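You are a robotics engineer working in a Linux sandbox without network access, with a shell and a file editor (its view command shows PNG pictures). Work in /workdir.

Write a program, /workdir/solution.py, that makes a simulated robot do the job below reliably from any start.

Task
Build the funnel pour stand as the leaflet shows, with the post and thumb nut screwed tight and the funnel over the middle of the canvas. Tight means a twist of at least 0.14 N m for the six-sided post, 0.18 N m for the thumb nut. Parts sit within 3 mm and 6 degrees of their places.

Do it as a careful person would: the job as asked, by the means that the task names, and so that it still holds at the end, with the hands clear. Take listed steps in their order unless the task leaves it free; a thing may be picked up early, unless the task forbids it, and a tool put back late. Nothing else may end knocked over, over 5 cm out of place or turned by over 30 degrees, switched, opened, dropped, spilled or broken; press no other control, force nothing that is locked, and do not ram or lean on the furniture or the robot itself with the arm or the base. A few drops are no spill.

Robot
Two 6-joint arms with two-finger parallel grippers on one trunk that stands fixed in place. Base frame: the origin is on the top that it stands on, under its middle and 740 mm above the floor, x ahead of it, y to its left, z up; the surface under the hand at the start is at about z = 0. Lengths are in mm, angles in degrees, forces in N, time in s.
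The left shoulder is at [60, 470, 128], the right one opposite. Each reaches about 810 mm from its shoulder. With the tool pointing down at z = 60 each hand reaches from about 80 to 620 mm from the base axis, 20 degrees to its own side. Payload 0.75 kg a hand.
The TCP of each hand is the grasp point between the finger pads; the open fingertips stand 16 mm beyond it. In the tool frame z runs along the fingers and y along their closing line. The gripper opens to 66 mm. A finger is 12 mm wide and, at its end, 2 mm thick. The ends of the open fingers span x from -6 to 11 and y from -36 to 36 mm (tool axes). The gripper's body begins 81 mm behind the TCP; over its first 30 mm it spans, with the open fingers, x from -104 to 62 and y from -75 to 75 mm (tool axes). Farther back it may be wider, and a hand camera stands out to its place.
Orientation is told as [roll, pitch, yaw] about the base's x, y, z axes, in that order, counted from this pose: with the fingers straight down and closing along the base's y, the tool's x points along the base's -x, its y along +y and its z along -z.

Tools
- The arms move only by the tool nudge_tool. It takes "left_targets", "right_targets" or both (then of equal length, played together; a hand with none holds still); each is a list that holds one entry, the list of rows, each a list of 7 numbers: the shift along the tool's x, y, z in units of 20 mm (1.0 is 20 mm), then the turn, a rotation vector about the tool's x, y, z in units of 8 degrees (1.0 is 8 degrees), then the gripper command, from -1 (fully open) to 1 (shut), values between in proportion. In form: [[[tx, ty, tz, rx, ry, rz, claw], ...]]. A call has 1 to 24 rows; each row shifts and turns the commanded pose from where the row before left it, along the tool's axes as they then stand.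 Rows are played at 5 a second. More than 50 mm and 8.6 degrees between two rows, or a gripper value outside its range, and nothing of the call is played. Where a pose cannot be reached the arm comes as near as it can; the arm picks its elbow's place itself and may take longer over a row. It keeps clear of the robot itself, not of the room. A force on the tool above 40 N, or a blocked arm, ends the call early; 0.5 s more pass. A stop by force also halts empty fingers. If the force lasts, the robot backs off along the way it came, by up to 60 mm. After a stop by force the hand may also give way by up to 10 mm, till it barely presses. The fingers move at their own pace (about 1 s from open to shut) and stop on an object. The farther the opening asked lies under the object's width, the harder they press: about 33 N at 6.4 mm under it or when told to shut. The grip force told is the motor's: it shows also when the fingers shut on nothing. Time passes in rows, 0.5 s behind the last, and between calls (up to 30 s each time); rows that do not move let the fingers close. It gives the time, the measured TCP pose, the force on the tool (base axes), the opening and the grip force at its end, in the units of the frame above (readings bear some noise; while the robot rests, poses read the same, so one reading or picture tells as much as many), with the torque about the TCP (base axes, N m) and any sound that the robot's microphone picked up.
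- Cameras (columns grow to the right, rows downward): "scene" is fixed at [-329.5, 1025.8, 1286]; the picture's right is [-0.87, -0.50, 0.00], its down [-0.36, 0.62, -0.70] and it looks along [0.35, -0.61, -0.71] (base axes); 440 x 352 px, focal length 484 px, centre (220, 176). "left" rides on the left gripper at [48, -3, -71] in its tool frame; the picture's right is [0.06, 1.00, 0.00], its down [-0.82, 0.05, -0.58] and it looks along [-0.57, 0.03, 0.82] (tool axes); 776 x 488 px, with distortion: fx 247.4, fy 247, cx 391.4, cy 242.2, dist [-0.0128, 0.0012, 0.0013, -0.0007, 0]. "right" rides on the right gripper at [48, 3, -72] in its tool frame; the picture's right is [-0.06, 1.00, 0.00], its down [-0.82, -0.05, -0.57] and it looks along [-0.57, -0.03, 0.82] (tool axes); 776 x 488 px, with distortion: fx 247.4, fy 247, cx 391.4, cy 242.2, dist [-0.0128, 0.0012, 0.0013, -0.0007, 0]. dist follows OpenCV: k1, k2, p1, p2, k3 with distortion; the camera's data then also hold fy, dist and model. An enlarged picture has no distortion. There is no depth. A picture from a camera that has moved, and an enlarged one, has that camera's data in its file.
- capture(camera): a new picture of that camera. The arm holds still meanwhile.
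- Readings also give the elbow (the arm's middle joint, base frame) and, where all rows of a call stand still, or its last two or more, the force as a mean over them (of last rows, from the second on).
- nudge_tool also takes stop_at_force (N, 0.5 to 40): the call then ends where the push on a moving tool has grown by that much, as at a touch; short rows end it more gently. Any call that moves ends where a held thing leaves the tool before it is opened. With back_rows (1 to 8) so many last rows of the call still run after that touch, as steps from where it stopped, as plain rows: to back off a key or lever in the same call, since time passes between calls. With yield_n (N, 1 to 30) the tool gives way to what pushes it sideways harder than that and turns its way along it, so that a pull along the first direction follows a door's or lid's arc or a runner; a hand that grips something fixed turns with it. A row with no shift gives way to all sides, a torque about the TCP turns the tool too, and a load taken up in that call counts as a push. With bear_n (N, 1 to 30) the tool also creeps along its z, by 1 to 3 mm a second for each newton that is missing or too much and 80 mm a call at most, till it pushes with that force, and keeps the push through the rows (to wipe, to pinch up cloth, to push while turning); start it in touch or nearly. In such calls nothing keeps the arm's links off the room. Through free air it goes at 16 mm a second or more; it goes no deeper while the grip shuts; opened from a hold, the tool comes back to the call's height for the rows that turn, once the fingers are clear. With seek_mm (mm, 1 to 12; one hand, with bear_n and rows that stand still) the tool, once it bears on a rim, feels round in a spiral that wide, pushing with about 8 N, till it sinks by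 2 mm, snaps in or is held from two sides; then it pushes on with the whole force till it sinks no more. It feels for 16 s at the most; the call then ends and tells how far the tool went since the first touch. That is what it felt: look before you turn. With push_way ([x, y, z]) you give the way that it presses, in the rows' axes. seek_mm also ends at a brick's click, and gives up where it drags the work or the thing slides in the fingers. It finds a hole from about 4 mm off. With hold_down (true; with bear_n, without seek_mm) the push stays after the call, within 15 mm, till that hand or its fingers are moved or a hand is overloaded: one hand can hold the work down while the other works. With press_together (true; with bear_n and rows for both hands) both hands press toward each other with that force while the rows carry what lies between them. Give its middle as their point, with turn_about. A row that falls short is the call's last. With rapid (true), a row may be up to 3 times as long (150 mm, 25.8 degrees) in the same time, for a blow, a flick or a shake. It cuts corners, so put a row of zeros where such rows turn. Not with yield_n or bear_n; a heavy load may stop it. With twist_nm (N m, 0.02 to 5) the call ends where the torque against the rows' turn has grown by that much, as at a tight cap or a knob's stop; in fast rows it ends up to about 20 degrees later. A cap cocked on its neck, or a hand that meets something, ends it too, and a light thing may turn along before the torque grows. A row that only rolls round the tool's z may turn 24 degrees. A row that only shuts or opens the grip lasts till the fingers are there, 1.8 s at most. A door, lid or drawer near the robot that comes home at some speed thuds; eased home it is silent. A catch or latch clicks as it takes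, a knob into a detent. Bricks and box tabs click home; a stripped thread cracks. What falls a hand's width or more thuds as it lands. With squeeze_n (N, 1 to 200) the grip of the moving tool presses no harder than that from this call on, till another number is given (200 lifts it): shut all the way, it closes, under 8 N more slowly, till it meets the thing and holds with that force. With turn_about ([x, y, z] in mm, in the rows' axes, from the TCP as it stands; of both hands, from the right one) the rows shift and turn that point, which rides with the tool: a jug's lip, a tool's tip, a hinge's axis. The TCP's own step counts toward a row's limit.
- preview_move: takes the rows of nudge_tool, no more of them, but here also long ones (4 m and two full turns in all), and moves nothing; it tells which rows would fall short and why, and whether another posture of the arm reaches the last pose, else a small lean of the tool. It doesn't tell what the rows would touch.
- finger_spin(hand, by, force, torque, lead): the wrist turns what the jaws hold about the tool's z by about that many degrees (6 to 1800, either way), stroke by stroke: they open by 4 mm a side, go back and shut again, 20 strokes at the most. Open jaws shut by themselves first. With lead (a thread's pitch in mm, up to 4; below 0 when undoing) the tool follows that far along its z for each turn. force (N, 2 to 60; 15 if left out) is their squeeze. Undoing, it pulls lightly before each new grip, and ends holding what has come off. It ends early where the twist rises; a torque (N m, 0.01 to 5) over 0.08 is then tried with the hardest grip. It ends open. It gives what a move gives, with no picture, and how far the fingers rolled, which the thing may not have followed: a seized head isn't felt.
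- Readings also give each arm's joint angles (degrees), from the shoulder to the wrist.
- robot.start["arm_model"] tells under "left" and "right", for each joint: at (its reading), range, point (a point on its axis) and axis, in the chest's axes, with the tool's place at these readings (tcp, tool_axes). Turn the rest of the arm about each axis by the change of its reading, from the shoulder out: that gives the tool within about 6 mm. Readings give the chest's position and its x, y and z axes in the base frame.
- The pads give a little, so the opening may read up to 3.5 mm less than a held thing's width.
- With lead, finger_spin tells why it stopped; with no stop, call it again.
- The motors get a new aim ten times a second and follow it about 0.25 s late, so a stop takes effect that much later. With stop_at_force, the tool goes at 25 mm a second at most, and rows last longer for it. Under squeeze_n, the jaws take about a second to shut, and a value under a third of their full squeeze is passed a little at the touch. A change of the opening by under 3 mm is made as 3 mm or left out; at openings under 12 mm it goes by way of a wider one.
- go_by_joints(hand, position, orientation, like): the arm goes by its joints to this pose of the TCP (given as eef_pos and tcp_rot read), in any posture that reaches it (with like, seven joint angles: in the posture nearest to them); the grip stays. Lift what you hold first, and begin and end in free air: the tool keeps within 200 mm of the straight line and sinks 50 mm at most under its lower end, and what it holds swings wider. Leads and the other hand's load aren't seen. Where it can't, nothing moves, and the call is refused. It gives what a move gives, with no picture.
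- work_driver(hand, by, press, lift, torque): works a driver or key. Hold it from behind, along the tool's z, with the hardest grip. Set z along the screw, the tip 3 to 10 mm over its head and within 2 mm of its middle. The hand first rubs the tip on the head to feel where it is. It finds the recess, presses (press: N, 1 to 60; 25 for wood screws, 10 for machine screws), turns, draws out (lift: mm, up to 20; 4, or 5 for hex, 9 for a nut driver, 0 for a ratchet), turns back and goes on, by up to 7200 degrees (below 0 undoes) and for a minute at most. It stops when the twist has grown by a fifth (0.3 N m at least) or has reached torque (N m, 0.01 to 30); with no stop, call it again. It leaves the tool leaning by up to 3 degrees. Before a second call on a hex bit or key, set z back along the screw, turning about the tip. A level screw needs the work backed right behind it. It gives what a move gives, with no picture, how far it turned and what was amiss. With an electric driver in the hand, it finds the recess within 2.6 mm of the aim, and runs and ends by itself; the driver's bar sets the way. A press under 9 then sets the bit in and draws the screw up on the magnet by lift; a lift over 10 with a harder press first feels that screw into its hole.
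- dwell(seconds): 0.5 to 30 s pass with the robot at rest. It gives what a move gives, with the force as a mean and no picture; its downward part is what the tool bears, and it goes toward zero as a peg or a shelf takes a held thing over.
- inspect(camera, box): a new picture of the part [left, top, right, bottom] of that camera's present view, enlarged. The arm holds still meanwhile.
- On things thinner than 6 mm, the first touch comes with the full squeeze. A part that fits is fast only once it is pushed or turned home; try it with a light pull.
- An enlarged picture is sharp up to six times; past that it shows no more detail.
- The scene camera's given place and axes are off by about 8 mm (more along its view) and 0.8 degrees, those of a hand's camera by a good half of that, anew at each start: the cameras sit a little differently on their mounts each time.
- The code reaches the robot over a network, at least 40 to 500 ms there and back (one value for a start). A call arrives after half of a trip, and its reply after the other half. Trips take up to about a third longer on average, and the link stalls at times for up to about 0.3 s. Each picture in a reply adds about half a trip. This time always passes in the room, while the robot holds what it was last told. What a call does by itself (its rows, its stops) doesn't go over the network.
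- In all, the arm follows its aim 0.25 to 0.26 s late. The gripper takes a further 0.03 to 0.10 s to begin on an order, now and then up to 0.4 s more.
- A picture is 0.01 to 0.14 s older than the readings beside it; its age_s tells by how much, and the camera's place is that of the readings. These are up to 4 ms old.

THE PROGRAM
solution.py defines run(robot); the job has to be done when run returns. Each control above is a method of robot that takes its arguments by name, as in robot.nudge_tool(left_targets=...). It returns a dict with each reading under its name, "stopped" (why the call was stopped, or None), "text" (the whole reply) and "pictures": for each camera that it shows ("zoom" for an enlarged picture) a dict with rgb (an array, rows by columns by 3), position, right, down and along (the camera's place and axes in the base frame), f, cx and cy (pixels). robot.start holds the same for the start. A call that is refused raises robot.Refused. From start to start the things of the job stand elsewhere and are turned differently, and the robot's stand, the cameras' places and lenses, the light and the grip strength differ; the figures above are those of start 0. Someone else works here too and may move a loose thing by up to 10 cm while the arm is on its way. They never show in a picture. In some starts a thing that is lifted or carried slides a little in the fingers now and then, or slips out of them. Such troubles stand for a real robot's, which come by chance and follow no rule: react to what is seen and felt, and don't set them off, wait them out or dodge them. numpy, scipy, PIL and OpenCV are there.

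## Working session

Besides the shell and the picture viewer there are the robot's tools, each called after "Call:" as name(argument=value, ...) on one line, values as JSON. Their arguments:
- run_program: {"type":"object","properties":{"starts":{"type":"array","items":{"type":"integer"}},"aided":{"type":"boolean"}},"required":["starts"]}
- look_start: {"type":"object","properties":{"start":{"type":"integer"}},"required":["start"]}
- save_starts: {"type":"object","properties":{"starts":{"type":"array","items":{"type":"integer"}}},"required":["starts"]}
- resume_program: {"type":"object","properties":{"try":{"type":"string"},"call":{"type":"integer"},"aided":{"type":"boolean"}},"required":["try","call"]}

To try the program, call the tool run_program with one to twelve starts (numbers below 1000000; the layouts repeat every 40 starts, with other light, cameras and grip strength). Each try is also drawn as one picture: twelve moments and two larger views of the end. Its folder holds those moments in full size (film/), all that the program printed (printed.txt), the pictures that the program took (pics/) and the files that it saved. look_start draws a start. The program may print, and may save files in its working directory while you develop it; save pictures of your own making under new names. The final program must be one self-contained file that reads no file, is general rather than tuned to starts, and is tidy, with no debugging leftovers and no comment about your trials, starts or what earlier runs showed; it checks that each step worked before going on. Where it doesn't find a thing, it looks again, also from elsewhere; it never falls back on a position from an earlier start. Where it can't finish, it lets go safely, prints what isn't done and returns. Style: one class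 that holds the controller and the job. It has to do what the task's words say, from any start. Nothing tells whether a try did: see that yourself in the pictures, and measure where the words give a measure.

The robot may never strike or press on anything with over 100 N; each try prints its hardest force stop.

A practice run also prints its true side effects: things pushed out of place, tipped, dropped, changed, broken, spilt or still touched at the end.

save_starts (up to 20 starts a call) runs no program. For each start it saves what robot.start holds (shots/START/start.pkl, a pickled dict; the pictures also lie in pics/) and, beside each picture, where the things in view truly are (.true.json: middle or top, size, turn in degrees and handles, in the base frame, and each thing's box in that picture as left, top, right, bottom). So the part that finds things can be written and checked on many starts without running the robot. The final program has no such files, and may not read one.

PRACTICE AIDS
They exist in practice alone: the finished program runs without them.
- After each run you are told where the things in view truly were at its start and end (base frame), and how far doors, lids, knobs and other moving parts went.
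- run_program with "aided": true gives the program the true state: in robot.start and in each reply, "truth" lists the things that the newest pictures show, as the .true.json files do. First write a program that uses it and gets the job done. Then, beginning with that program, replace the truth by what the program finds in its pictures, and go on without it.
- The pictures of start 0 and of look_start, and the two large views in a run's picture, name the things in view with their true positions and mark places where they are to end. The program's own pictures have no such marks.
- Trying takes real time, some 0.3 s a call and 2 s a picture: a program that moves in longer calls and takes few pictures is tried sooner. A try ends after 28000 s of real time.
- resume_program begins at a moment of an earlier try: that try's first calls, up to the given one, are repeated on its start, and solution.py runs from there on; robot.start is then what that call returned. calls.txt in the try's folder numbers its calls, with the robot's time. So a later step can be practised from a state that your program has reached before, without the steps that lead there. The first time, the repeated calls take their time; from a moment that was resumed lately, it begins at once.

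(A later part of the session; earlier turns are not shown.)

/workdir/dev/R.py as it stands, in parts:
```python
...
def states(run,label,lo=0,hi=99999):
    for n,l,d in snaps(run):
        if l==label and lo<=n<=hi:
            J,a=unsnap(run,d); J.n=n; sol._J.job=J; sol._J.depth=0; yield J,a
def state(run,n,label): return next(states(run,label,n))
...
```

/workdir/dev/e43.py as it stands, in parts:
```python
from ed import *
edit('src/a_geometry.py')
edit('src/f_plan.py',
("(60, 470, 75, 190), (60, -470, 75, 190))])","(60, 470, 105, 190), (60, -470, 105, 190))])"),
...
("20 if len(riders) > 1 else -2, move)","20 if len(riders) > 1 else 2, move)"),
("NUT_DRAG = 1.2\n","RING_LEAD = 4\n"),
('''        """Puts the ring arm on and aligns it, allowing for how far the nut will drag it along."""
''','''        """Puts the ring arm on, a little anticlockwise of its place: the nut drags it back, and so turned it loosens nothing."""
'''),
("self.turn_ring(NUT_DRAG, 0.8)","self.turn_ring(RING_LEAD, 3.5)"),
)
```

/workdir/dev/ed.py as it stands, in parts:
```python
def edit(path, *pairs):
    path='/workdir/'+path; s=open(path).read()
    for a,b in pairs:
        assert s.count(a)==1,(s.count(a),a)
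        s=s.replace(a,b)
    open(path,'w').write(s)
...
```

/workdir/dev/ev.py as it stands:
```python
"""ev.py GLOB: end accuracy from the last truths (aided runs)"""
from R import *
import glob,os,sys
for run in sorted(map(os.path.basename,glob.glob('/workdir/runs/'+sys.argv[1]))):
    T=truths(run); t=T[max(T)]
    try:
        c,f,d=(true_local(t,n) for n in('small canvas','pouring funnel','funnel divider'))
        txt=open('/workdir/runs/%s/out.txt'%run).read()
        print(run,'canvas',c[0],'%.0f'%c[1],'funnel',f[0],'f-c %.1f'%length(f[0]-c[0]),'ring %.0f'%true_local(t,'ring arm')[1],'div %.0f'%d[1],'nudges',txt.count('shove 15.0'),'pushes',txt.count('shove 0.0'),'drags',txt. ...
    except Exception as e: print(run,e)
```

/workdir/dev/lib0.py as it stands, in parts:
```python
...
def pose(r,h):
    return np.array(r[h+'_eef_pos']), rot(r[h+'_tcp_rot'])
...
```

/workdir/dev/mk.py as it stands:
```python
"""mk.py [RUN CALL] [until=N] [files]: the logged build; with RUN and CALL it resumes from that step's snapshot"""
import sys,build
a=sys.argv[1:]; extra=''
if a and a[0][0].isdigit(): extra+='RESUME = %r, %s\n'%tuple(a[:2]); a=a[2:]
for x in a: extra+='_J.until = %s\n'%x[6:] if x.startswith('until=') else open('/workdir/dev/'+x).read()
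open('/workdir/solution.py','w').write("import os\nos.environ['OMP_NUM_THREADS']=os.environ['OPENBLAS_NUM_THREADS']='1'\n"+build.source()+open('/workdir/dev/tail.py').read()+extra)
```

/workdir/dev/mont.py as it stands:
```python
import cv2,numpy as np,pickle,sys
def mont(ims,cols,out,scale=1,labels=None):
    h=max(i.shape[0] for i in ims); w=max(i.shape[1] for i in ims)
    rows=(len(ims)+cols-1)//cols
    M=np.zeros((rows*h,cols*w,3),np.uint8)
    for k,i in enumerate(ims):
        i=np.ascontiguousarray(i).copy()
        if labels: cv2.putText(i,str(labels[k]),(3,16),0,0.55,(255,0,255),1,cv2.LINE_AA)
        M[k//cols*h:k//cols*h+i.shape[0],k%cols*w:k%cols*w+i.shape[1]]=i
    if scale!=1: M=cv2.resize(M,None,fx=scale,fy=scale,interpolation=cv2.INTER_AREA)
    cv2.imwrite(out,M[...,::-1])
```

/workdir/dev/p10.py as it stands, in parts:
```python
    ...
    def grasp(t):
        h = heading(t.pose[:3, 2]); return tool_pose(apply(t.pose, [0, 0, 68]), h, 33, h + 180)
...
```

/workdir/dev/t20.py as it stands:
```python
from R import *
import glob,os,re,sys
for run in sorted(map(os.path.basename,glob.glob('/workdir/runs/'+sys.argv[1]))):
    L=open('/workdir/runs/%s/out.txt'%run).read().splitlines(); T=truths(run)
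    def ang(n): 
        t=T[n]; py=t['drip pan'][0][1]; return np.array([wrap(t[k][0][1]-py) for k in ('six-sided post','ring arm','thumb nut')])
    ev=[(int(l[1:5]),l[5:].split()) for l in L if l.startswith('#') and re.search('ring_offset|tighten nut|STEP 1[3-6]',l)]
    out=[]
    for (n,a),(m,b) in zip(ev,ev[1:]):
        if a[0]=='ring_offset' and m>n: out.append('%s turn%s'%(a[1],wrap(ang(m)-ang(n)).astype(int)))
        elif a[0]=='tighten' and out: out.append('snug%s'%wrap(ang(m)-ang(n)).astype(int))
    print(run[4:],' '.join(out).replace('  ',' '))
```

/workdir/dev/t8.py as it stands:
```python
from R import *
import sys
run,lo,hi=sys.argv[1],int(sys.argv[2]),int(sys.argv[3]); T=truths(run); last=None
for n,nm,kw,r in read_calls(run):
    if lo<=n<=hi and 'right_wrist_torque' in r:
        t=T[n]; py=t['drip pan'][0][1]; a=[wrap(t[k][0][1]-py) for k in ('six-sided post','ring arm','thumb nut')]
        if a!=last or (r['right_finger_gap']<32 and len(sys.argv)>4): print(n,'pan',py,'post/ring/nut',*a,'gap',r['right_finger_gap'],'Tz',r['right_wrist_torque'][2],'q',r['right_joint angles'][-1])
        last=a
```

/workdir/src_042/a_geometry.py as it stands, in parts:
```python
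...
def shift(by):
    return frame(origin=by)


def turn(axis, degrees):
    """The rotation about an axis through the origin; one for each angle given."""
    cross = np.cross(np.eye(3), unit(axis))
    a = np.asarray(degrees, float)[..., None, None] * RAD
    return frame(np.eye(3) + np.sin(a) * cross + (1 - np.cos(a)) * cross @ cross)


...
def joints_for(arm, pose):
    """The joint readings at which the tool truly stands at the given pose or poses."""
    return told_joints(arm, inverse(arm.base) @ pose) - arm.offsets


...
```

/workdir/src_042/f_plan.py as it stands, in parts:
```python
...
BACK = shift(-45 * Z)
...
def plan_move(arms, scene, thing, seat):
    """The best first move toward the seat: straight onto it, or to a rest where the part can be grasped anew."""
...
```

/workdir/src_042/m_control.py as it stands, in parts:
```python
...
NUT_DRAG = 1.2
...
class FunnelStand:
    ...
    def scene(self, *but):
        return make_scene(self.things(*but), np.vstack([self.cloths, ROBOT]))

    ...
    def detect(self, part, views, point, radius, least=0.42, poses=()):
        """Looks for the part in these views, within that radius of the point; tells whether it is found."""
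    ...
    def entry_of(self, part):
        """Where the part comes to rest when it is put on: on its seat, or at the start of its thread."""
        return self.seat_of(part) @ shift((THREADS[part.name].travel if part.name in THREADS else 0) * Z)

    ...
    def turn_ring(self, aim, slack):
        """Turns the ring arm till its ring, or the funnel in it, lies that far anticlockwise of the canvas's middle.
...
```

```bash
cd /workdir/dev && python3 - <<'E'
s=open('e43.py').read()
s=s.replace('''("NUT_DRAG = 1.2\\n","RING_LEAD = 4\\n"),''','''("NUT_DRAG = 1.2\\n",""),
('PARTS = ["canvas"','NUT_DRAG = 2\\nPARTS = ["canvas"'),
("shift(-33 * Z) @ turn(Z, -90))","shift(-33 * Z) @ turn(Z, NUT_DRAG - 90))"),''')
a=s.index("('''        \"\"\"Puts the ring arm on and aligns"); b=s.index('("self.turn_ring(NUT_DRAG, 0.8)"')
s=s[:a]+'("self.turn_ring(NUT_DRAG, 0.8)","self.turn_ring(NUT_DRAG, 2.5)"),\n)\n'
s=s.replace("edit('src/a_geometry.py')\n","")
open('e43.py','w').write(s)
E
python3 e43.py && python3 - <<'E'
from R import *
import time
# snapshots of older runs have no balks
for run,n in (('042_start104',189),('042_start104',162)):
    J,_=next(states(run,'pick',n)); J.balks=[]
    part=_[0][1]; print(part.name, part.pose[:3,3])
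    t=time.time(); p=sol.plan_move(J.arms,J.scene(part),part,J.entry_of(part))
    if p: print(joints_for(p.arm,p.pose@p.grasp), joints_for(p.arm,p.pose@p.grasp@BACK))
    J.balks=[p.pose@p.grasp@shift(-25*Z)]; p=sol.plan_move(J.arms,J.scene(part),part,J.entry_of(part))
    J.balks+=[p.pose@p.grasp@shift(-25*Z)]; p=sol.plan_move(J.arms,J.scene(part),part,J.entry_of(part))
E
```

```text
riser [200.1 365.5  14.3]
   plan_move left 16.2 pick [180.6 351.9  22.6] lean 37>50 place [201.7 -25.   31.3] lean 60>-116  (10s)
[-78.   -2.6 148.9  28.5  61.4  53.3] [-83.3  -7.  143.2  23.5  71.8  55.6]
   plan_move left 15.1 pick [185.9 354.3  24.6] lean 16>103 place [137.2 269.9  25.1] lean 4>2 REST (18s)
   plan_move left 16.3 pick [187.3 355.1  24.6] lean 15>131 place [138.7 270.   25.1] lean 3>-178 REST (21s)
riser [447.2 452.5  14.3]
   plan_move left 14.0 pick [442.  468.1  20.2] lean 4>108 place [438.7 179.2  20.1] lean 3>-147 REST (21s)
[ -1.4  16.9 109.6   0.6  53.2  66.3] [ -1.8  12.5 106.2   0.3  61.1  66.6]
   plan_move left 14.2 pick [442.  468.1  20.2] lean 4>108 place [438.7 179.2  20.1] lean 3>-147 REST (23s)
   plan_move left 18.1 pick [444.5 470.2  24.8] lean 15>-148 place [182.2 239.6  25.1] lean 4>9 REST (70s)
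```

```bash
cd /workdir/dev && sed -i 's/J,a=unsnap(run,d); J.n=n;/J,a=unsnap(run,d); J.n=n; vars(J).setdefault("balks",[]);/' R.py && python3 - <<'E'
from R import *
import time
J,(a,k)=list(states('042_start105','detect',57,57))[-1]
print(J.detect(*a,**k))
for J,(a,k) in states('042_start105','detect',266,266): print(J.detect(*a,**k))
for J,(a,k) in states('041_start88','detect',57,67):
    if a[0].name in('sleeve','nut'): print(J.n,J.detect(*a,**k))
E
```

```text
   find riser None 
   find riser [297.8 427.9   4. ] t22 h-143 0.24/-0.02 
False
   find riser None 
False
   find nut [ 158.2 -263.2   13.3] t88 h-139 0.29/0.22 
57 False
   find nut [ 144.  -269.3   16.6] t179 h179 0.56/0.63 
67 True
   find sleeve [ 381.1 -244.9    0.7] t1 h-3 0.19/0.24 
67 False
```

```bash
cd /workdir/dev && python3 mk.py
```

```text
(no output)
```

Call:
run_program(starts=[120,123,138,116,144,145], aided=true)

```text
start 120: the program ran to its end; ended at 1425 s after 797 calls; force stops 0; side effects: none; picture: runs/043_start120/film.png
truly, at the start (base frame, mm): drip pan middle [212.0, 6.0, 11.0], turned -179.0 degrees; canvas riser middle [376.0, 339.0, 21.0], turned 59.0 degrees; canvas riser middle [341.0, 199.0, 21.0], turned -122.0 degrees; canvas riser middle [411.0, 261.0, 21.0], turned -42.0 degrees; canvas riser middle [231.0, 174.0, 21.0], turned -126.0 degrees; small canvas middle [274.0, 267.0, 49.0], turned -90.0 degrees; spacer sleeve middle [428.0, -219.0, 31.0], turned 15.0 degrees; ring arm middle [283.0, -293.0, 16.0], turned 175.0 degrees; pouring funnel middle [411.0, -123.0, 23.0], turned -41.0 degrees; funnel divider middle [273.0, -154.0, 28.0], turned -146.0 degrees; six-sided post middle [405.0, -335.0, 82.0], turned 90.0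 degrees; thumb nut middle [193.0, -189.0, 14.0], turned -64.0 degrees; funnel board middle [315.0, -255.0, 31.0], turned -90.0 degrees; riser board middle [314.0, 267.0, 21.0], turned -90.0 degrees; funnel stand leaflet middle [575.0, -2.0, 133.0], turned -91.0 degrees; red painting t-shirt middle [256.0, -529.0, 35.0], its own corners (two of the hem, then the upper outer ends) [[196.0, -553.0, 1.0], [247.0, -506.0, 1.0], [362.0, -540.0, 1.0], [280.0, -568.0, 1.0]], the middle of its top edge [272.0, -550.0, 77.0], 17% lying open
truly, at the end (base frame, mm): drip pan middle [212.0, 6.0, 11.0], turned -179.0 degrees; canvas riser middle [153.0, -6.0, 23.0], turned -59.0 degrees; canvas riser middle [151.0, 65.0, 23.0], turned 0.0 degrees; canvas riser middle [272.0, -4.0, 23.0], turned 143.0 degrees; canvas riser middle [271.0, 68.0, 23.0], turned 91.0 degrees; small canvas middle [211.0, 31.0, 46.0], turned 2.0 degrees; spacer sleeve middle [214.0, -74.0, 101.0], turned -61.0 degrees; ring arm middle [212.0, -14.0, 136.0], turned -179.0 degrees; pouring funnel middle [211.0, 29.0, 121.0], turned -61.0 degrees; funnel divider middle [212.0, 29.0, 159.0], turned 91.0 degrees; six-sided post middle [214.0, -74.0, 84.0], turned 151.0 degrees; thumb nut middle [214.0, -74.0, 154.0], turned -20.0 degrees; riser board middle [315.0, 266.0, 21.0], turned -89.0 degrees; red painting t-shirt middle [256.0, -529.0, 35.0], its own corners (two of the hem, then the upper outer ends) [[196.0, -553.0, 1.0], [247.0, -506.0, 1.0], [362.0, -540.0, 1.0], [280.0, -568.0, 1.0]], the middle of its top edge [272.0, -550.0, 77.0], 17% lying open; funnel board middle [313.0, -256.0, 31.0], turned -91.0 degrees; yellow towel middle [285.0, 536.0, 22.0], its own corners [[229.0, 580.0, 1.0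], [191.0, 496.0, 28.0], [217.0, 469.0, 1.0], [425.0, 474.0, 3.0]], 28% lying open
The stand is built.

start 123: the program ran to its end; ended at 1893 s after 934 calls; force stops 0; side effects: none; picture: runs/043_start123/film.png
truly, at the start (base frame, mm): drip pan middle [335.0, 10.0, 11.0], turned -94.0 degrees; canvas riser middle [269.0, 182.0, 21.0], turned -5.0 degrees; canvas riser middle [412.0, 331.0, 21.0], turned 8.0 degrees; canvas riser middle [372.0, 223.0, 21.0], turned 61.0 degrees; canvas riser middle [402.0, 168.0, 21.0], turned 78.0 degrees; small canvas middle [302.0, 276.0, 49.0], turned -92.0 degrees; spacer sleeve middle [352.0, -173.0, 31.0], turned 50.0 degrees; ring arm middle [305.0, -343.0, 16.0], turned -83.0 degrees; pouring funnel middle [446.0, -153.0, 23.0], turned -58.0 degrees; funnel divider middle [348.0, -258.0, 28.0], turned -75.0 degrees; six-sided post middle [405.0, -335.0, 82.0], turned 90.0 degrees; thumb nut middle [154.0, -287.0, 8.0], turned 111.0 degrees; funnel board middle [315.0, -255.0, 31.0], turned -90.0 degrees; riser board middle [342.0, 275.0, 21.0], turned -92.0 degrees; funnel stand leaflet middle [592.0, 25.0, 133.0], turned -91.0 degrees; red painting t-shirt middle [256.0, -529.0, 35.0], its own corners (two of the hem, then the upper outer ends) [[197.0, -553.0, 1.0], [247.0, -506.0, 1.0], [362.0, -539.0, 1.0], [281.0, -568.0, 1.0]], the middle of its top edge [272.0, -550.0, 77.0], 17% lying open
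truly, at the end (base frame, mm): drip pan middle [192.0, -13.0, 11.0], turned -97.0 degrees; canvas riser middle [124.0, -65.0, 23.0], turned -162.0 degrees; canvas riser middle [211.0, 44.0, 23.0], turned 24.0 degrees; canvas riser middle [139.0, 53.0, 23.0], turned 156.0 degrees; canvas riser middle [195.0, -75.0, 23.0], turned -174.0 degrees; small canvas middle [168.0, -10.0, 46.0], turned 82.0 degrees; spacer sleeve middle [271.0, -23.0, 101.0], turned 134.0 degrees; ring arm middle [212.0, -16.0, 136.0], turned -98.0 degrees; pouring funnel middle [169.0, -10.0, 121.0], turned -30.0 degrees; funnel divider middle [170.0, -11.0, 159.0], turned 83.0 degrees; six-sided post middle [271.0, -24.0, 84.0], turned 157.0 degrees; thumb nut middle [271.0, -24.0, 154.0], turned -38.0 degrees; riser board middle [342.0, 275.0, 21.0], turned -92.0 degrees; red painting t-shirt middle [256.0, -529.0, 35.0], its own corners (two of the hem, then the upper outer ends) [[197.0, -553.0, 1.0], [247.0, -506.0, 1.0], [362.0, -539.0, 1.0], [281.0, -568.0, 1.0]], the middle of its top edge [272.0, -550.0, 77.0], 17% lying open; funnel board middle [313.0, -255.0, 31.0], turned -91.0 degrees; yellow towel middle [285.0, 536.0, 22.0], its own corners [[229.0, 581.0, 1.0], [191.0, 496.0, 28.0], [217.0, 469.0, 1.0], [424.0, 474.0, 3.0]], 28% lying open
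The stand is built.

start 138: the program ran to its end; ended at 1484 s after 847 calls; force stops 0; side effects: none; picture: runs/043_start138/film.png
truly, at the start (base frame, mm): drip pan middle [230.0, 9.0, 11.0], turned 13.0 degrees; canvas riser middle [405.0, 362.0, 21.0], turned 90.0 degrees; canvas riser middle [206.0, 189.0, 21.0], turned -36.0 degrees; canvas riser middle [379.0, 262.0, 21.0], turned 55.0 degrees; canvas riser middle [396.0, 193.0, 21.0], turned 63.0 degrees; small canvas middle [275.0, 275.0, 49.0], turned -90.0 degrees; spacer sleeve middle [466.0, -283.0, 25.0], turned 35.0 degrees; ring arm middle [275.0, -322.0, 16.0], turned -54.0 degrees; pouring funnel middle [386.0, -110.0, 20.0], turned 33.0 degrees; funnel divider middle [305.0, -195.0, 28.0], turned 110.0 degrees; six-sided post middle [405.0, -335.0, 82.0], turned 90.0 degrees; thumb nut middle [184.0, -217.0, 11.0], turned -115.0 degrees; riser board middle [315.0, 275.0, 21.0], turned -90.0 degrees; funnel stand leaflet middle [591.0, 7.0, 133.0], turned -88.0 degrees; funnel board middle [315.0, -255.0, 31.0], turned -90.0 degrees; red painting t-shirt middle [256.0, -529.0, 35.0], its own corners (two of the hem, then the upper outer ends) [[197.0, -553.0, 1.0], [247.0, -506.0, 1.0], [362.0, -539.0, 1.0], [281.0, -568.0, 1.0]], the middle of its top edge [272.0, -550.0, 77.0], 17% lying open
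truly, at the end (base frame, mm): drip pan middle [203.0, -24.0, 11.0], turned 16.0 degrees; canvas riser middle [142.0, -31.0, 23.0], turned 83.0 degrees; canvas riser middle [277.0, -66.0, 23.0], turned -138.0 degrees; canvas riser middle [163.0, -101.0, 23.0], turned 108.0 degrees; canvas riser middle [258.0, 2.0, 23.0], turned 147.0 degrees; small canvas middle [210.0, -47.0, 46.0], turned 17.0 degrees; spacer sleeve middle [180.0, 53.0, 101.0], turned -171.0 degrees; ring arm middle [198.0, -5.0, 136.0], turned 17.0 degrees; pouring funnel middle [212.0, -48.0, 121.0], turned -130.0 degrees; funnel divider middle [212.0, -48.0, 158.0], turned -163.0 degrees; six-sided post middle [180.0, 52.0, 84.0], turned -133.0 degrees; thumb nut middle [180.0, 52.0, 154.0], turned 75.0 degrees; riser board middle [316.0, 272.0, 21.0], turned -89.0 degrees; red painting t-shirt middle [256.0, -529.0, 35.0], its own corners (two of the hem, then the upper outer ends) [[197.0, -553.0, 1.0], [247.0, -506.0, 1.0], [362.0, -539.0, 1.0], [281.0, -568.0, 1.0]], the middle of its top edge [272.0, -550.0, 77.0], 17% lying open; funnel board middle [314.0, -255.0, 31.0], turned -90.0 degrees; yellow towel middle [285.0, 536.0, 22.0], its own corners [[229.0, 581.0, 1.0], [191.0, 496.0, 28.0], [217.0, 469.0, 1.0], [424.0, 474.0, 3.0]], 28% lying open
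The stand is built.

start 116: the program ran to its end; ended at 1450 s after 864 calls; force stops 0; side effects: none; picture: runs/043_start116/film.png
truly, at the start (base frame, mm): drip pan middle [289.0, 12.0, 11.0], turned 92.0 degrees; canvas riser middle [388.0, 366.0, 21.0], turned -179.0 degrees; canvas riser middle [412.0, 245.0, 21.0], turned -101.0 degrees; canvas riser middle [282.0, 193.0, 21.0], turned 136.0 degrees; canvas riser middle [367.0, 178.0, 21.0], turned -111.0 degrees; small canvas middle [282.0, 285.0, 49.0], turned -93.0 degrees; spacer sleeve middle [261.0, -217.0, 31.0], turned 58.0 degrees; ring arm middle [285.0, -324.0, 16.0], turned -89.0 degrees; pouring funnel middle [432.0, -164.0, 22.0], turned 147.0 degrees; funnel divider middle [331.0, -209.0, 28.0], turned -37.0 degrees; six-sided post middle [406.0, -356.0, 82.0], turned 91.0 degrees; thumb nut middle [213.0, -212.0, 14.0], turned -97.0 degrees; riser board middle [322.0, 283.0, 21.0], turned -93.0 degrees; funnel board middle [315.0, -278.0, 31.0], turned -89.0 degrees; funnel stand leaflet middle [592.0, 7.0, 133.0], turned -92.0 degrees; red painting t-shirt middle [256.0, -529.0, 35.0], its own corners (two of the hem, then the upper outer ends) [[197.0, -553.0, 1.0], [247.0, -506.0, 1.0], [362.0, -539.0, 1.0], [281.0, -568.0, 1.0]], the middle of its top edge [272.0, -550.0, 77.0], 17% lying open
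truly, at the end (base frame, mm): drip pan middle [265.0, 9.0, 11.0], turned 100.0 degrees; canvas riser middle [244.0, 66.0, 23.0], turned 22.0 degrees; canvas riser middle [264.0, -52.0, 23.0], turned 3.0 degrees; canvas riser middle [335.0, -40.0, 23.0], turned -126.0 degrees; small canvas middle [290.0, 13.0, 46.0], turned 99.0 degrees; spacer sleeve middle [186.0, -4.0, 101.0], turned -63.0 degrees; ring arm middle [245.0, 6.0, 136.0], turned 100.0 degrees; pouring funnel middle [290.0, 14.0, 121.0], turned -80.0 degrees; funnel divider middle [291.0, 15.0, 159.0], turned 10.0 degrees; six-sided post middle [186.0, -4.0, 84.0], turned -21.0 degrees; thumb nut middle [186.0, -4.0, 154.0], turned 19.0 degrees; riser board middle [322.0, 283.0, 21.0], turned -93.0 degrees; red painting t-shirt middle [256.0, -529.0, 35.0], its own corners (two of the hem, then the upper outer ends) [[197.0, -553.0, 1.0], [247.0, -506.0, 1.0], [362.0, -539.0, 1.0], [281.0, -568.0, 1.0]], the middle of its top edge [272.0, -550.0, 77.0], 17% lying open; funnel board middle [314.0, -279.0, 31.0], turned -89.0 degrees; yellow towel middle [285.0, 536.0, 22.0], its own corners [[229.0, 581.0, 1.0], [191.0, 496.0, 28.0], [217.0, 469.0, 1.0], [424.0, 474.0, 3.0]], 28% lying open
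Setback: the post isn't down
The stand is built.

start 144: the program ran to its end; ended at 2042 s after 1068 calls; force stops 0; side effects: none; picture: runs/043_start144/film.png
truly, at the start (base frame, mm): drip pan middle [241.0, 55.0, 11.0], turned -106.0 degrees; canvas riser middle [446.0, 461.0, 12.0], turned -164.0 degrees; canvas riser middle [405.0, 295.0, 21.0], turned -20.0 degrees; canvas riser middle [460.0, 252.0, 21.0], turned 57.0 degrees; canvas riser middle [357.0, 232.0, 21.0], turned -45.0 degrees; small canvas middle [325.0, 325.0, 49.0], turned -90.0 degrees; spacer sleeve middle [515.0, -107.0, 14.0], turned -64.0 degrees; ring arm middle [335.0, -250.0, 16.0], turned -90.0 degrees; pouring funnel middle [498.0, -203.0, 37.0], turned -48.0 degrees; funnel divider middle [355.0, -145.0, 28.0], turned 110.0 degrees; six-sided post middle [455.0, -285.0, 82.0], turned 90.0 degrees; thumb nut middle [275.0, -130.0, 14.0], turned 90.0 degrees; riser board middle [365.0, 325.0, 21.0], turned -90.0 degrees; funnel board middle [365.0, -205.0, 31.0], turned -90.0 degrees; funnel stand leaflet middle [635.0, 60.0, 133.0], turned -90.0 degrees
truly, at the end (base frame, mm): drip pan middle [184.0, 22.0, 11.0], turned -83.0 degrees; canvas riser middle [203.0, -35.0, 23.0], turned 0.0 degrees; canvas riser middle [131.0, -45.0, 23.0], turned 112.0 degrees; small canvas middle [160.0, 19.0, 46.0], turned 97.0 degrees; spacer sleeve middle [264.0, 32.0, 101.0], turned -122.0 degrees; ring arm middle [204.0, 24.0, 136.0], turned -82.0 degrees; pouring funnel middle [159.0, 18.0, 121.0], turned 11.0 degrees; funnel divider middle [159.0, 18.0, 159.0], turned -83.0 degrees; six-sided post middle [263.0, 32.0, 84.0], turned 156.0 degrees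; thumb nut middle [263.0, 32.0, 154.0], turned -160.0 degrees; red painting t-shirt middle [306.0, -479.0, 35.0], its own corners (two of the hem, then the upper outer ends) [[247.0, -503.0, 1.0], [297.0, -456.0, 1.0], [412.0, -489.0, 1.0], [331.0, -518.0, 1.0]], the middle of its top edge [322.0, -500.0, 77.0], 17% lying open; riser board middle [365.0, 325.0, 21.0], turned -90.0 degrees; funnel board middle [363.0, -206.0, 31.0], turned -91.0 degrees; yellow towel middle [335.0, 586.0, 22.0], its own corners [[279.0, 631.0, 1.0], [241.0, 546.0, 28.0], [267.0, 519.0, 1.0], [474.0, 524.0, 3.0]], 28% lying open
The stand is built.

start 145: the program ran to its end; ended at 1640 s after 872 calls; force stops 0; side effects: none; picture: runs/043_start145/film.png
truly, at the start (base frame, mm): drip pan middle [360.0, 2.0, 11.0], turned -91.0 degrees; canvas riser middle [448.0, 304.0, 21.0], turned 75.0 degrees; canvas riser middle [352.0, 158.0, 12.0], turned -169.0 degrees; canvas riser middle [464.0, 350.0, 21.0], turned 1.0 degrees; canvas riser middle [427.0, 248.0, 21.0], turned 42.0 degrees; small canvas middle [331.0, 296.0, 49.0], turned -96.0 degrees; spacer sleeve middle [458.0, -285.0, 31.0], turned 90.0 degrees; ring arm middle [337.0, -305.0, 16.0], turned -90.0 degrees; pouring funnel middle [443.0, -200.0, 49.0], turned 90.0 degrees; funnel divider middle [360.0, -159.0, 28.0], turned -100.0 degrees; six-sided post middle [458.0, -340.0, 82.0], turned 90.0 degrees; thumb nut middle [195.0, -186.0, 8.0], turned -62.0 degrees; funnel board middle [368.0, -260.0, 31.0], turned -90.0 degrees; riser board middle [371.0, 292.0, 21.0], turned -96.0 degrees; funnel stand leaflet middle [630.0, 27.0, 133.0], turned -93.0 degrees; red painting t-shirt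 middle [306.0, -529.0, 35.0], its own corners (two of the hem, then the upper outer ends) [[247.0, -553.0, 1.0], [297.0, -506.0, 1.0], [412.0, -539.0, 1.0], [331.0, -568.0, 1.0]], the middle of its top edge [322.0, -550.0, 77.0], 17% lying open
truly, at the end (base frame, mm): drip pan middle [195.0, -21.0, 11.0], turned -93.0 degrees; canvas riser middle [137.0, 41.0, 23.0], turned 126.0 degrees; canvas riser middle [209.0, 39.0, 23.0], turned -115.0 degrees; canvas riser middle [131.0, -78.0, 23.0], turned -103.0 degrees; canvas riser middle [202.0, -81.0, 23.0], turned -38.0 degrees; small canvas middle [170.0, -20.0, 46.0], turned 87.0 degrees; spacer sleeve middle [275.0, -25.0, 101.0], turned 65.0 degrees; ring arm middle [214.0, -22.0, 136.0], turned -93.0 degrees; pouring funnel middle [170.0, -18.0, 121.0], turned 21.0 degrees; funnel divider middle [171.0, -17.0, 158.0], turned -93.0 degrees; six-sided post middle [274.0, -25.0, 84.0], turned -153.0 degrees; thumb nut middle [274.0, -25.0, 154.0], turned 17.0 degrees; riser board middle [371.0, 292.0, 21.0], turned -96.0 degrees; red painting t-shirt middle [306.0, -529.0, 35.0], its own corners (two of the hem, then the upper outer ends) [[247.0, -553.0, 1.0], [297.0, -506.0, 1.0], [412.0, -539.0, 1.0], [331.0, -568.0, 1.0]], the middle of its top edge [322.0, -550.0, 77.0], 17% lying open; funnel board middle [363.0, -262.0, 31.0], turned -91.0 degrees; yellow towel middle [335.0, 536.0, 22.0], its own corners [[279.0, 581.0, 1.0], [241.0, 496.0, 28.0], [267.0, 469.0, 1.0], [474.0, 474.0, 3.0]], 28% lying open
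The stand is built.
```

```bash
cd /workdir/dev; python3 ev.py '043_*'; python3 t20.py '043_*'; grep -n "SETBACK\|STOP\|search" ../runs/043_*/out.txt | cut -c12-150; grep -h END ../runs/043_*/out.txt
```

```text
043_start116 canvas [-0.4 -0.3] -1 funnel [ 0.6 -0.5] f-c 1.0 ring 0 div 0 nudges 0 pushes 1 drags 1 snug ['0.36', '0.46', '0.36']
043_start120 canvas [ 0.6 -0. ] 1 funnel [0.6 2. ] f-c 2.0 ring 0 div 0 nudges 0 pushes 2 drags 0 snug ['0.35', '0.43']
043_start123 canvas [-0.1  0.8] -1 funnel [-0.2  1.8] f-c 1.0 ring -1 div 0 nudges 1 pushes 2 drags 2 snug ['0.35', '0.37']
043_start138 canvas [0.4 1. ] 1 funnel [ 2.  -0.6] f-c 2.2 ring 1 div 1 nudges 0 pushes 1 drags 1 snug ['0.37', '0.37']
043_start144 canvas [0.1 0.8] 0 funnel [ 0.9 -0.3] f-c 1.4 ring 1 div 0 nudges 1 pushes 4 drags 1 snug ['0.38', '0.42']
043_start145 canvas [ 0.3 -0. ] 0 funnel [-1.7 -0.1] f-c 2.0 ring 0 div 0 nudges 1 pushes 1 drags 2 snug ['0.37', '0.38']
start116 1.94 turn[  0  0 -124] snug[ -1  -2 -121] -0.26 turn[0 0 0]
start120 0.19 turn[  0  0 -163] snug[  0  -1 -153] 0.54 turn[0 0 0]
start123 2.69 turn[ 0  0 -23] snug[ -1  -2 -125] 1.62 turn[ 0 -1 -1] 0.15 turn[0 0 0]
start138 2.13 turn[  0  0 -148] snug[ 1 -1 -23] 0.88 turn[0 0 0]
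start144 2.26 turn[ 0 -1 152] snug[ -1 -2 -44] -0.84 turn[0 1 1] -0.09 turn[0 0 0]
start145 2.15 turn[  0  0 -148] snug[  0  -1 -133] 0.75 turn[ 0 -1 0] -0.91 turn[0 0 0]
_start116/out.txt:113:#419    STOP stopped in row 24 (right hand): the torque grew by the amount asked; the commanded pose is
_start116/out.txt:117:#432  SETBACK the post isn't down
_start116/out.txt:189:#723    STOP stopped in row 12 (right hand): the torque grew by the amount asked; the commanded pose is
_start120/out.txt:113:#403    STOP stopped in row 24 (right hand): the torque grew by the amount asked; the commanded pose is
_start120/out.txt:171:#649    STOP stopped in row 19 (right hand): the torque grew by the amount asked; the commanded pose is
_start123/out.txt:121:#460    STOP stopped in row 23 (right hand): the torque grew by the amount asked; the commanded pose is
_start123/out.txt:137:#512      STOP stopped in row 3 (right hand): it sank and bears again, or is held from two sides; the com ouch: [-0.3
_start123/out.txt:139:#514      STOP stopped in row 3 (right hand): it sank and bears again, or is held from two sides; the com uch: [-0.1,
_start123/out.txt:193:#748    STOP stopped in row 13 (right hand): the torque grew by the amount asked; the commanded pose is
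_start138/out.txt:115:#433    STOP stopped in row 23 (left hand): the torque grew by the amount asked; the commanded pose is 
_start138/out.txt:178:#712    STOP stopped in row 18 (left hand): the torque grew by the amount asked; the commanded pose is 
_start144/out.txt:55:#202      STOP stopped in row 3 (left hand): it sank and bears again, or is held from two sides; the comm  touch: [0.3
_start144/out.txt:146:#553    STOP stopped in row 24 (left hand): the torque grew by the amount asked; the commanded pose is 
_start144/out.txt:169:#640      STOP stopped in row 3 (left hand): it sank and bears again, or is held from two sides; the comm touch: [-0.
_start144/out.txt:171:#642      STOP stopped in row 3 (left hand): it sank and bears again, or is held from two sides; the comm touch: [0.4
_start144/out.txt:173:#644      STOP stopped in row 3 (left hand): it sank and bears again, or is held from two sides; the comm touch: [-0.
_start144/out.txt:233:#914    STOP stopped in row 19 (left hand): the torque grew by the amount asked; the commanded pose is 
_start145/out.txt:18:#74       STOP stopped in row 5 (left hand): the arm was blocked; the commanded pose is now the measured 
_start145/out.txt:37:#153      STOP stopped in row 3 (right hand): it sank and bears again, or is held from two sides; the com touch: [0.2,
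_start145/out.txt:120:#467    STOP stopped in row 24 (right hand): the torque grew by the amount asked; the commanded pose is
_start145/out.txt:153:#569      STOP stopped in row 3 (right hand): it sank and bears again, or is held from two sides; the com uch: [-1.8,
_start145/out.txt:181:#715    STOP stopped in row 15 (right hand): the torque grew by the amount asked; the commanded pose is
#864  END t=1450 cpu=169 mem=387
#797  END t=1425 cpu=155 mem=350
#934  END t=1893 cpu=170 mem=356
#847  END t=1484 cpu=156 mem=347
#1068 END t=2042 cpu=253 mem=350
#872  END t=1640 cpu=155 mem=345
```

```bash
cd /workdir/dev; ./lg 043_start116 375 480 | cut -c1-150; python3 t8.py 043_start116 395 480 v | head -50; cat ev.py
```

```text
#419    STOP stopped in row 24 (right hand): the torque grew by the amount asked; the commanded pose is
#420    snug True q5 129 T 0.36 F[-0.4 -5.7  0.5] gap 20.5 
#432  find post [185.8  -3.   10.1] t0 h-51 0.55/-0.06 (4s)
#432  SETBACK the post isn't down
#432  recover
#439    place_pan 30.0
#439      plan_pan_place [265.8   8.1   0. ] t0 h99 
#439  STEP 8
#439  install post
#448    find post [188.1  -2.    7.1] t0 h-51 0.61/-0.09 (4s)
#448    on_seat True [ 0.2 -0.7 -0.7] 
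#448  tighten post
#458    snug True q5 -112 T 0.46 F[0.2 0.7 3.9] gap 20.5 
#470  find post [185.8  -4.2   8.6] t0 h-172 0.74/0.19 (4s)
#470  STEP 9
#470  install sleeve
#478    find sleeve [ 258.8 -218.7    7.1] t0 h39 0.92/0.49 
#478    plan_move right 0.0 pick [ 258.8 -218.7   43.1] lean 0>-169 place [185.5  -4.7 112.6] lean 0>-177  (5s)
395 pan 99.0 post/ring/nut -134.0 172.0 164.0 gap 48.3 Tz 0.07 q 140.7
401 pan 99.0 post/ring/nut -135.0 172.0 164.0 gap 20.2 Tz -0.03 q -98.4
402 pan 99.0 post/ring/nut -15.0 172.0 164.0 gap 20.2 Tz 0.05 q 140.9
410 pan 99.0 post/ring/nut -15.0 172.0 164.0 gap 20.2 Tz -0.04 q -98.2
411 pan 99.0 post/ring/nut 105.0 172.0 164.0 gap 20.2 Tz 0.0 q 141.3
418 pan 99.0 post/ring/nut 105.0 172.0 164.0 gap 20.2 Tz 0.01 q -98.0
419 pan 99.0 post/ring/nut -120.0 172.0 164.0 gap 20.5 Tz 0.07 q 129.0
420 pan 99.0 post/ring/nut -120.0 172.0 164.0 gap 20.5 Tz 0.36 q 129.1
457 pan 99.0 post/ring/nut -120.0 172.0 164.0 gap 20.5 Tz 0.13 q -111.8
458 pan 99.0 post/ring/nut -120.0 172.0 164.0 gap 20.5 Tz 0.46 q -111.8
"""ev.py GLOB: end accuracy from the last truths (aided runs)"""
from R import *
import glob,os,sys
for run in sorted(map(os.path.basename,glob.glob('/workdir/runs/'+sys.argv[1]))):
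    T=truths(run); t=T[max(T)]
    try:
        c,f,d=(true_local(t,n) for n in('small canvas','pouring funnel','funnel divider'))
        txt=open('/workdir/runs/%s/out.txt'%run).read()
        print(run,'canvas',c[0],'%.0f'%c[1],'funnel',f[0],'f-c %.1f'%length(f[0]-c[0]),'ring %.0f'%true_local(t,'ring arm')[1],'div %.0f'%d[1],'nudges',txt.count('shove 15.0'),'pushes',txt.count('shove 0.0'),'drags',txt.count('shove 200'),'snug',[l.split(' T ')[1][:4] for l in txt.splitlines() if 'snug True' in l])
    except Exception as e: print(run,e)
```

```bash
cd /workdir; awk 'length>120{print FILENAME":"FNR": "length": "$0}' src/*.py | cut -c5-
```

```text
a_geometry.py:133: 121:                   focus=np.array([picture["f"], picture.get("fy", picture["f"])]), dist=picture.get("dist", np.zeros(5)))
c_parts.py:9: 122:     "grey": lambda red, blue, light: ramp(blue - red, -0.22, -0.08) * ramp(blue - red, 0.17, 0.1) * ramp(light, 4.2, 4.5),
c_parts.py:10: 124:     "white": lambda red, blue, light: ramp(blue - red, -0.22, -0.08) * ramp(blue - red, 0.19, 0.07) * ramp(light, 4.3, 4.8),
c_parts.py:18: 123: FINGER = hull([(x, y, z) for z, xs, ys in ((16.5, (-3, 8), (0, 2.5)), (-44, (-27, 29), (3, 26)), (-81, (-22, 27), (5, 26)))
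c_parts.py:37: 122:     rests = [np.array([shift((level - apply(pose, shape.corners)[:, 2].min()) * Z - apply(pose, skin.mean(0)) * [1, 1, 0])
c_parts.py:58: 123:     "post": make_kind(joined(rod(12, 0, 68, 6), lathe([(0, 68), (5, 68), (5, 137), (3.7, 137), (3.7, 151), (0, 151)], 20)),
c_parts.py:62: 121:                                  block((10, 79), (-7, 7), (0, 8)), block((10, 71), (-4, 4), (8, 17))), "blue", (0, 180)),
c_parts.py:64: 121:     "funnel": make_kind(lathe([(4, 0), (6, 0), (6, 18), (19.2, 40.5), (19.2, 50), (28, 50), (28, 74), (25, 74), (25, 53),
d_vision.py:169: 121:         step, _ = robust_step(np.vstack(rows), np.concatenate(values), np.concatenate(weights), reach / 5, drift, spread)
e_find.py:26: 121:     score = ndimage.gaussian_filter(plan, 0.4 * radius / cell) - 0.7 * ndimage.gaussian_filter(plan, 1.2 * radius / cell)
e_find.py:42: 123:     probes, signs = np.vstack([skin, halo]), np.r_[np.full(len(skin), 1 / len(skin)), np.full(len(halo), -0.6 / len(halo))]
e_find.py:43: 125:     cells = [np.round((poses[:, None, :3, :3] @ probes[..., None])[..., 0] / cell + poses[:, None, :3, 3] / cell).astype(int)
e_find.py:72: 129:     """The few resting poses at the spots in which the thing's outline runs along most edges, for a pale thing on pale ground."""
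e_find.py:80: 125:                 points, across, _ = visible_edges(kind.shape, apply(inverse(pose), view.eye - centre), kind.shape.radius / 6)
e_find.py:121: 126:     The spread tells how unsure its place and turn are, about its middle or in the pivot's frame; the reach how far to search.
e_find.py:130: 123:             rows.append(line.wrench @ twists(centre) / noise), values.append(offsets / noise), weights.append(0.15 * clear)
e_find.py:137: 121:     """Tries thousands of small moves within the spread, and fits the thing from the one that the views bear out best."""
e_find.py:169: 129:             inner, outer = (likeness(view, sample(view, line.pixels[line.limb] + way * across), thing.colour) for way in (-1, 1))
e_find.py:212: 123:     guesses = sorted((guess for spot in spots for guess in likely_poses(name, views, blockers, spot)), key=lambda g: -g[0])
f_plan.py:123: 121:     """Joint angles that lead to the goal by the lowest way that leaves room, else by the roomiest; None if all touch."""
f_plan.py:128: 122:         return min(*clearance(scene, tool, arm.gap), scene.tree.query(points, distance_upper_bound=25)[0].min(initial=25),
f_plan.py:141: 122:         gone = [length(tools[:, :3, 3] - end[:3, 3]) + angle(tools[:, :3, 0], end[:3, 0]) / 2 for end in (arm.tool, goal)]
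f_plan.py:195: 123:         return crowding(scene, grip.wide, picks[k], picks[k] @ shift(-20 * Z)) + crowding(scene, OPEN, picks[k] @ BACK) / 2
f_plan.py:200: 124:         return crowding(scene, grip.wide, tool, tool @ shift(-25 * Z), shift(mouth / 2 * Z) @ tool, shift(mouth * Z) @ tool,
f_plan.py:236: 128:         return best_plan(plan_transfer(arm, scene, make_thing(thing.name, twin), goal, mouth) for arm in arms for twin in twins)
f_plan.py:258: 126:         rests = np.array([rest for yaw in steps(0, 330, 30) for rest in turn_about(spot, Z, yaw) @ rests_at(part, spot, arm)])
f_plan.py:277: 121:     """Two poses at a resting canvas: with the open lower finger at its edge, and holding it tilted on its farthest prop.
f_plan.py:279: 126:     The hand is too wide to lie level so near the table, so it comes at a tilt. Let go at a steep one, the canvas would slide.
f_plan.py:309: 126:         costs = strain(arm, under, under @ BACK, holding, shift(40 * Z) @ holding) + [(tilt / 20) ** 2 for _, tilt in options]
f_plan.py:310: 130:         best, cost = cheapest(costs, lambda k: crowding(scene, OPEN, under[k], under[k] @ BACK) + crowding(scene, 16, holding[k]))
m_control.py:9: 125:          "sleeve": ("post", 151 * Z, shift(-83 * Z)), "ring arm": ("post", 151 * Z, shift(-33 * Z) @ turn(Z, NUT_DRAG - 90)),
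m_control.py:42: 121:         return [thing for thing in [*self.fixtures, self.pan, *self.parts] if thing and all(thing is not b for b in but)]
m_control.py:153: 123:             self.sweep(arm, check(route(arm, self.scene(), tool_pose((200, arm.side * 350, 260))), "there is no free way"))
m_control.py:231: 121:         check(min(support(mark, views, [])[0] for mark in (*boards, tray)) > 0.45, "the boards and the pan aren't found")
m_control.py:262: 128:         spots = [spot for level in levels for spot in likely_spots(part.name, views, masks, area, level, 1 + (radius > 50) * 2)]
m_control.py:277: 132:         for point in [last, *sorted(grid((200, 400), (-380, -130, 130, 380), [15]).reshape(-1, 3), key=lambda p: length(p - last))]:
m_control.py:297: 124:                     self.detect(other, self.look_round(middle_of(other), 280, 2), middle_of(other), 130, poses=[other.pose])
m_control.py:327: 121:             spread, reach = ((0.7, 0.7, 0.3, 0.1, 0.1, 1), 0) if base.name == "post" else ((2, 2, 0.3, 0.2, 0.2, 1.5), 7)
m_control.py:363: 128:         spread, lead = ((2.5, 0.7, 2.5, 0.7, 2, 0.7), 0.1) if part.name == "canvas" else ((2, 0.5, 2, 1.5, sway / 2.5, 3), 0.03)
m_control.py:365: 131:         for slide, tilt, spin in sorted(grid((0, 7, -7), (0, sway, -sway, 2 * sway, -2 * sway), spins).reshape(-1, 3), key=length):
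m_control.py:413: 127:         """Sinks in short steps to that level over the goal, the wrist steering the part's foot; tells whether it got there."""
m_control.py:459: 121:             check(strain(arm, goal) + crowding(self.scene(), grip.wide, goal) < np.inf, f"the {part.name} is held askew")
m_control.py:474: 122:         """Pushes something with the fingers, or pinches it that much deeper and draws it along; tells how the hand moved.
m_control.py:668: 121:         """Turns the wrist on in small steps till it bears the twist of a tight part; tells whether it came near that."""
m_control.py:678: 121:         A grip beside the axis swings the hand round it, so the next grip is taken midway between the ends of that swing.
```

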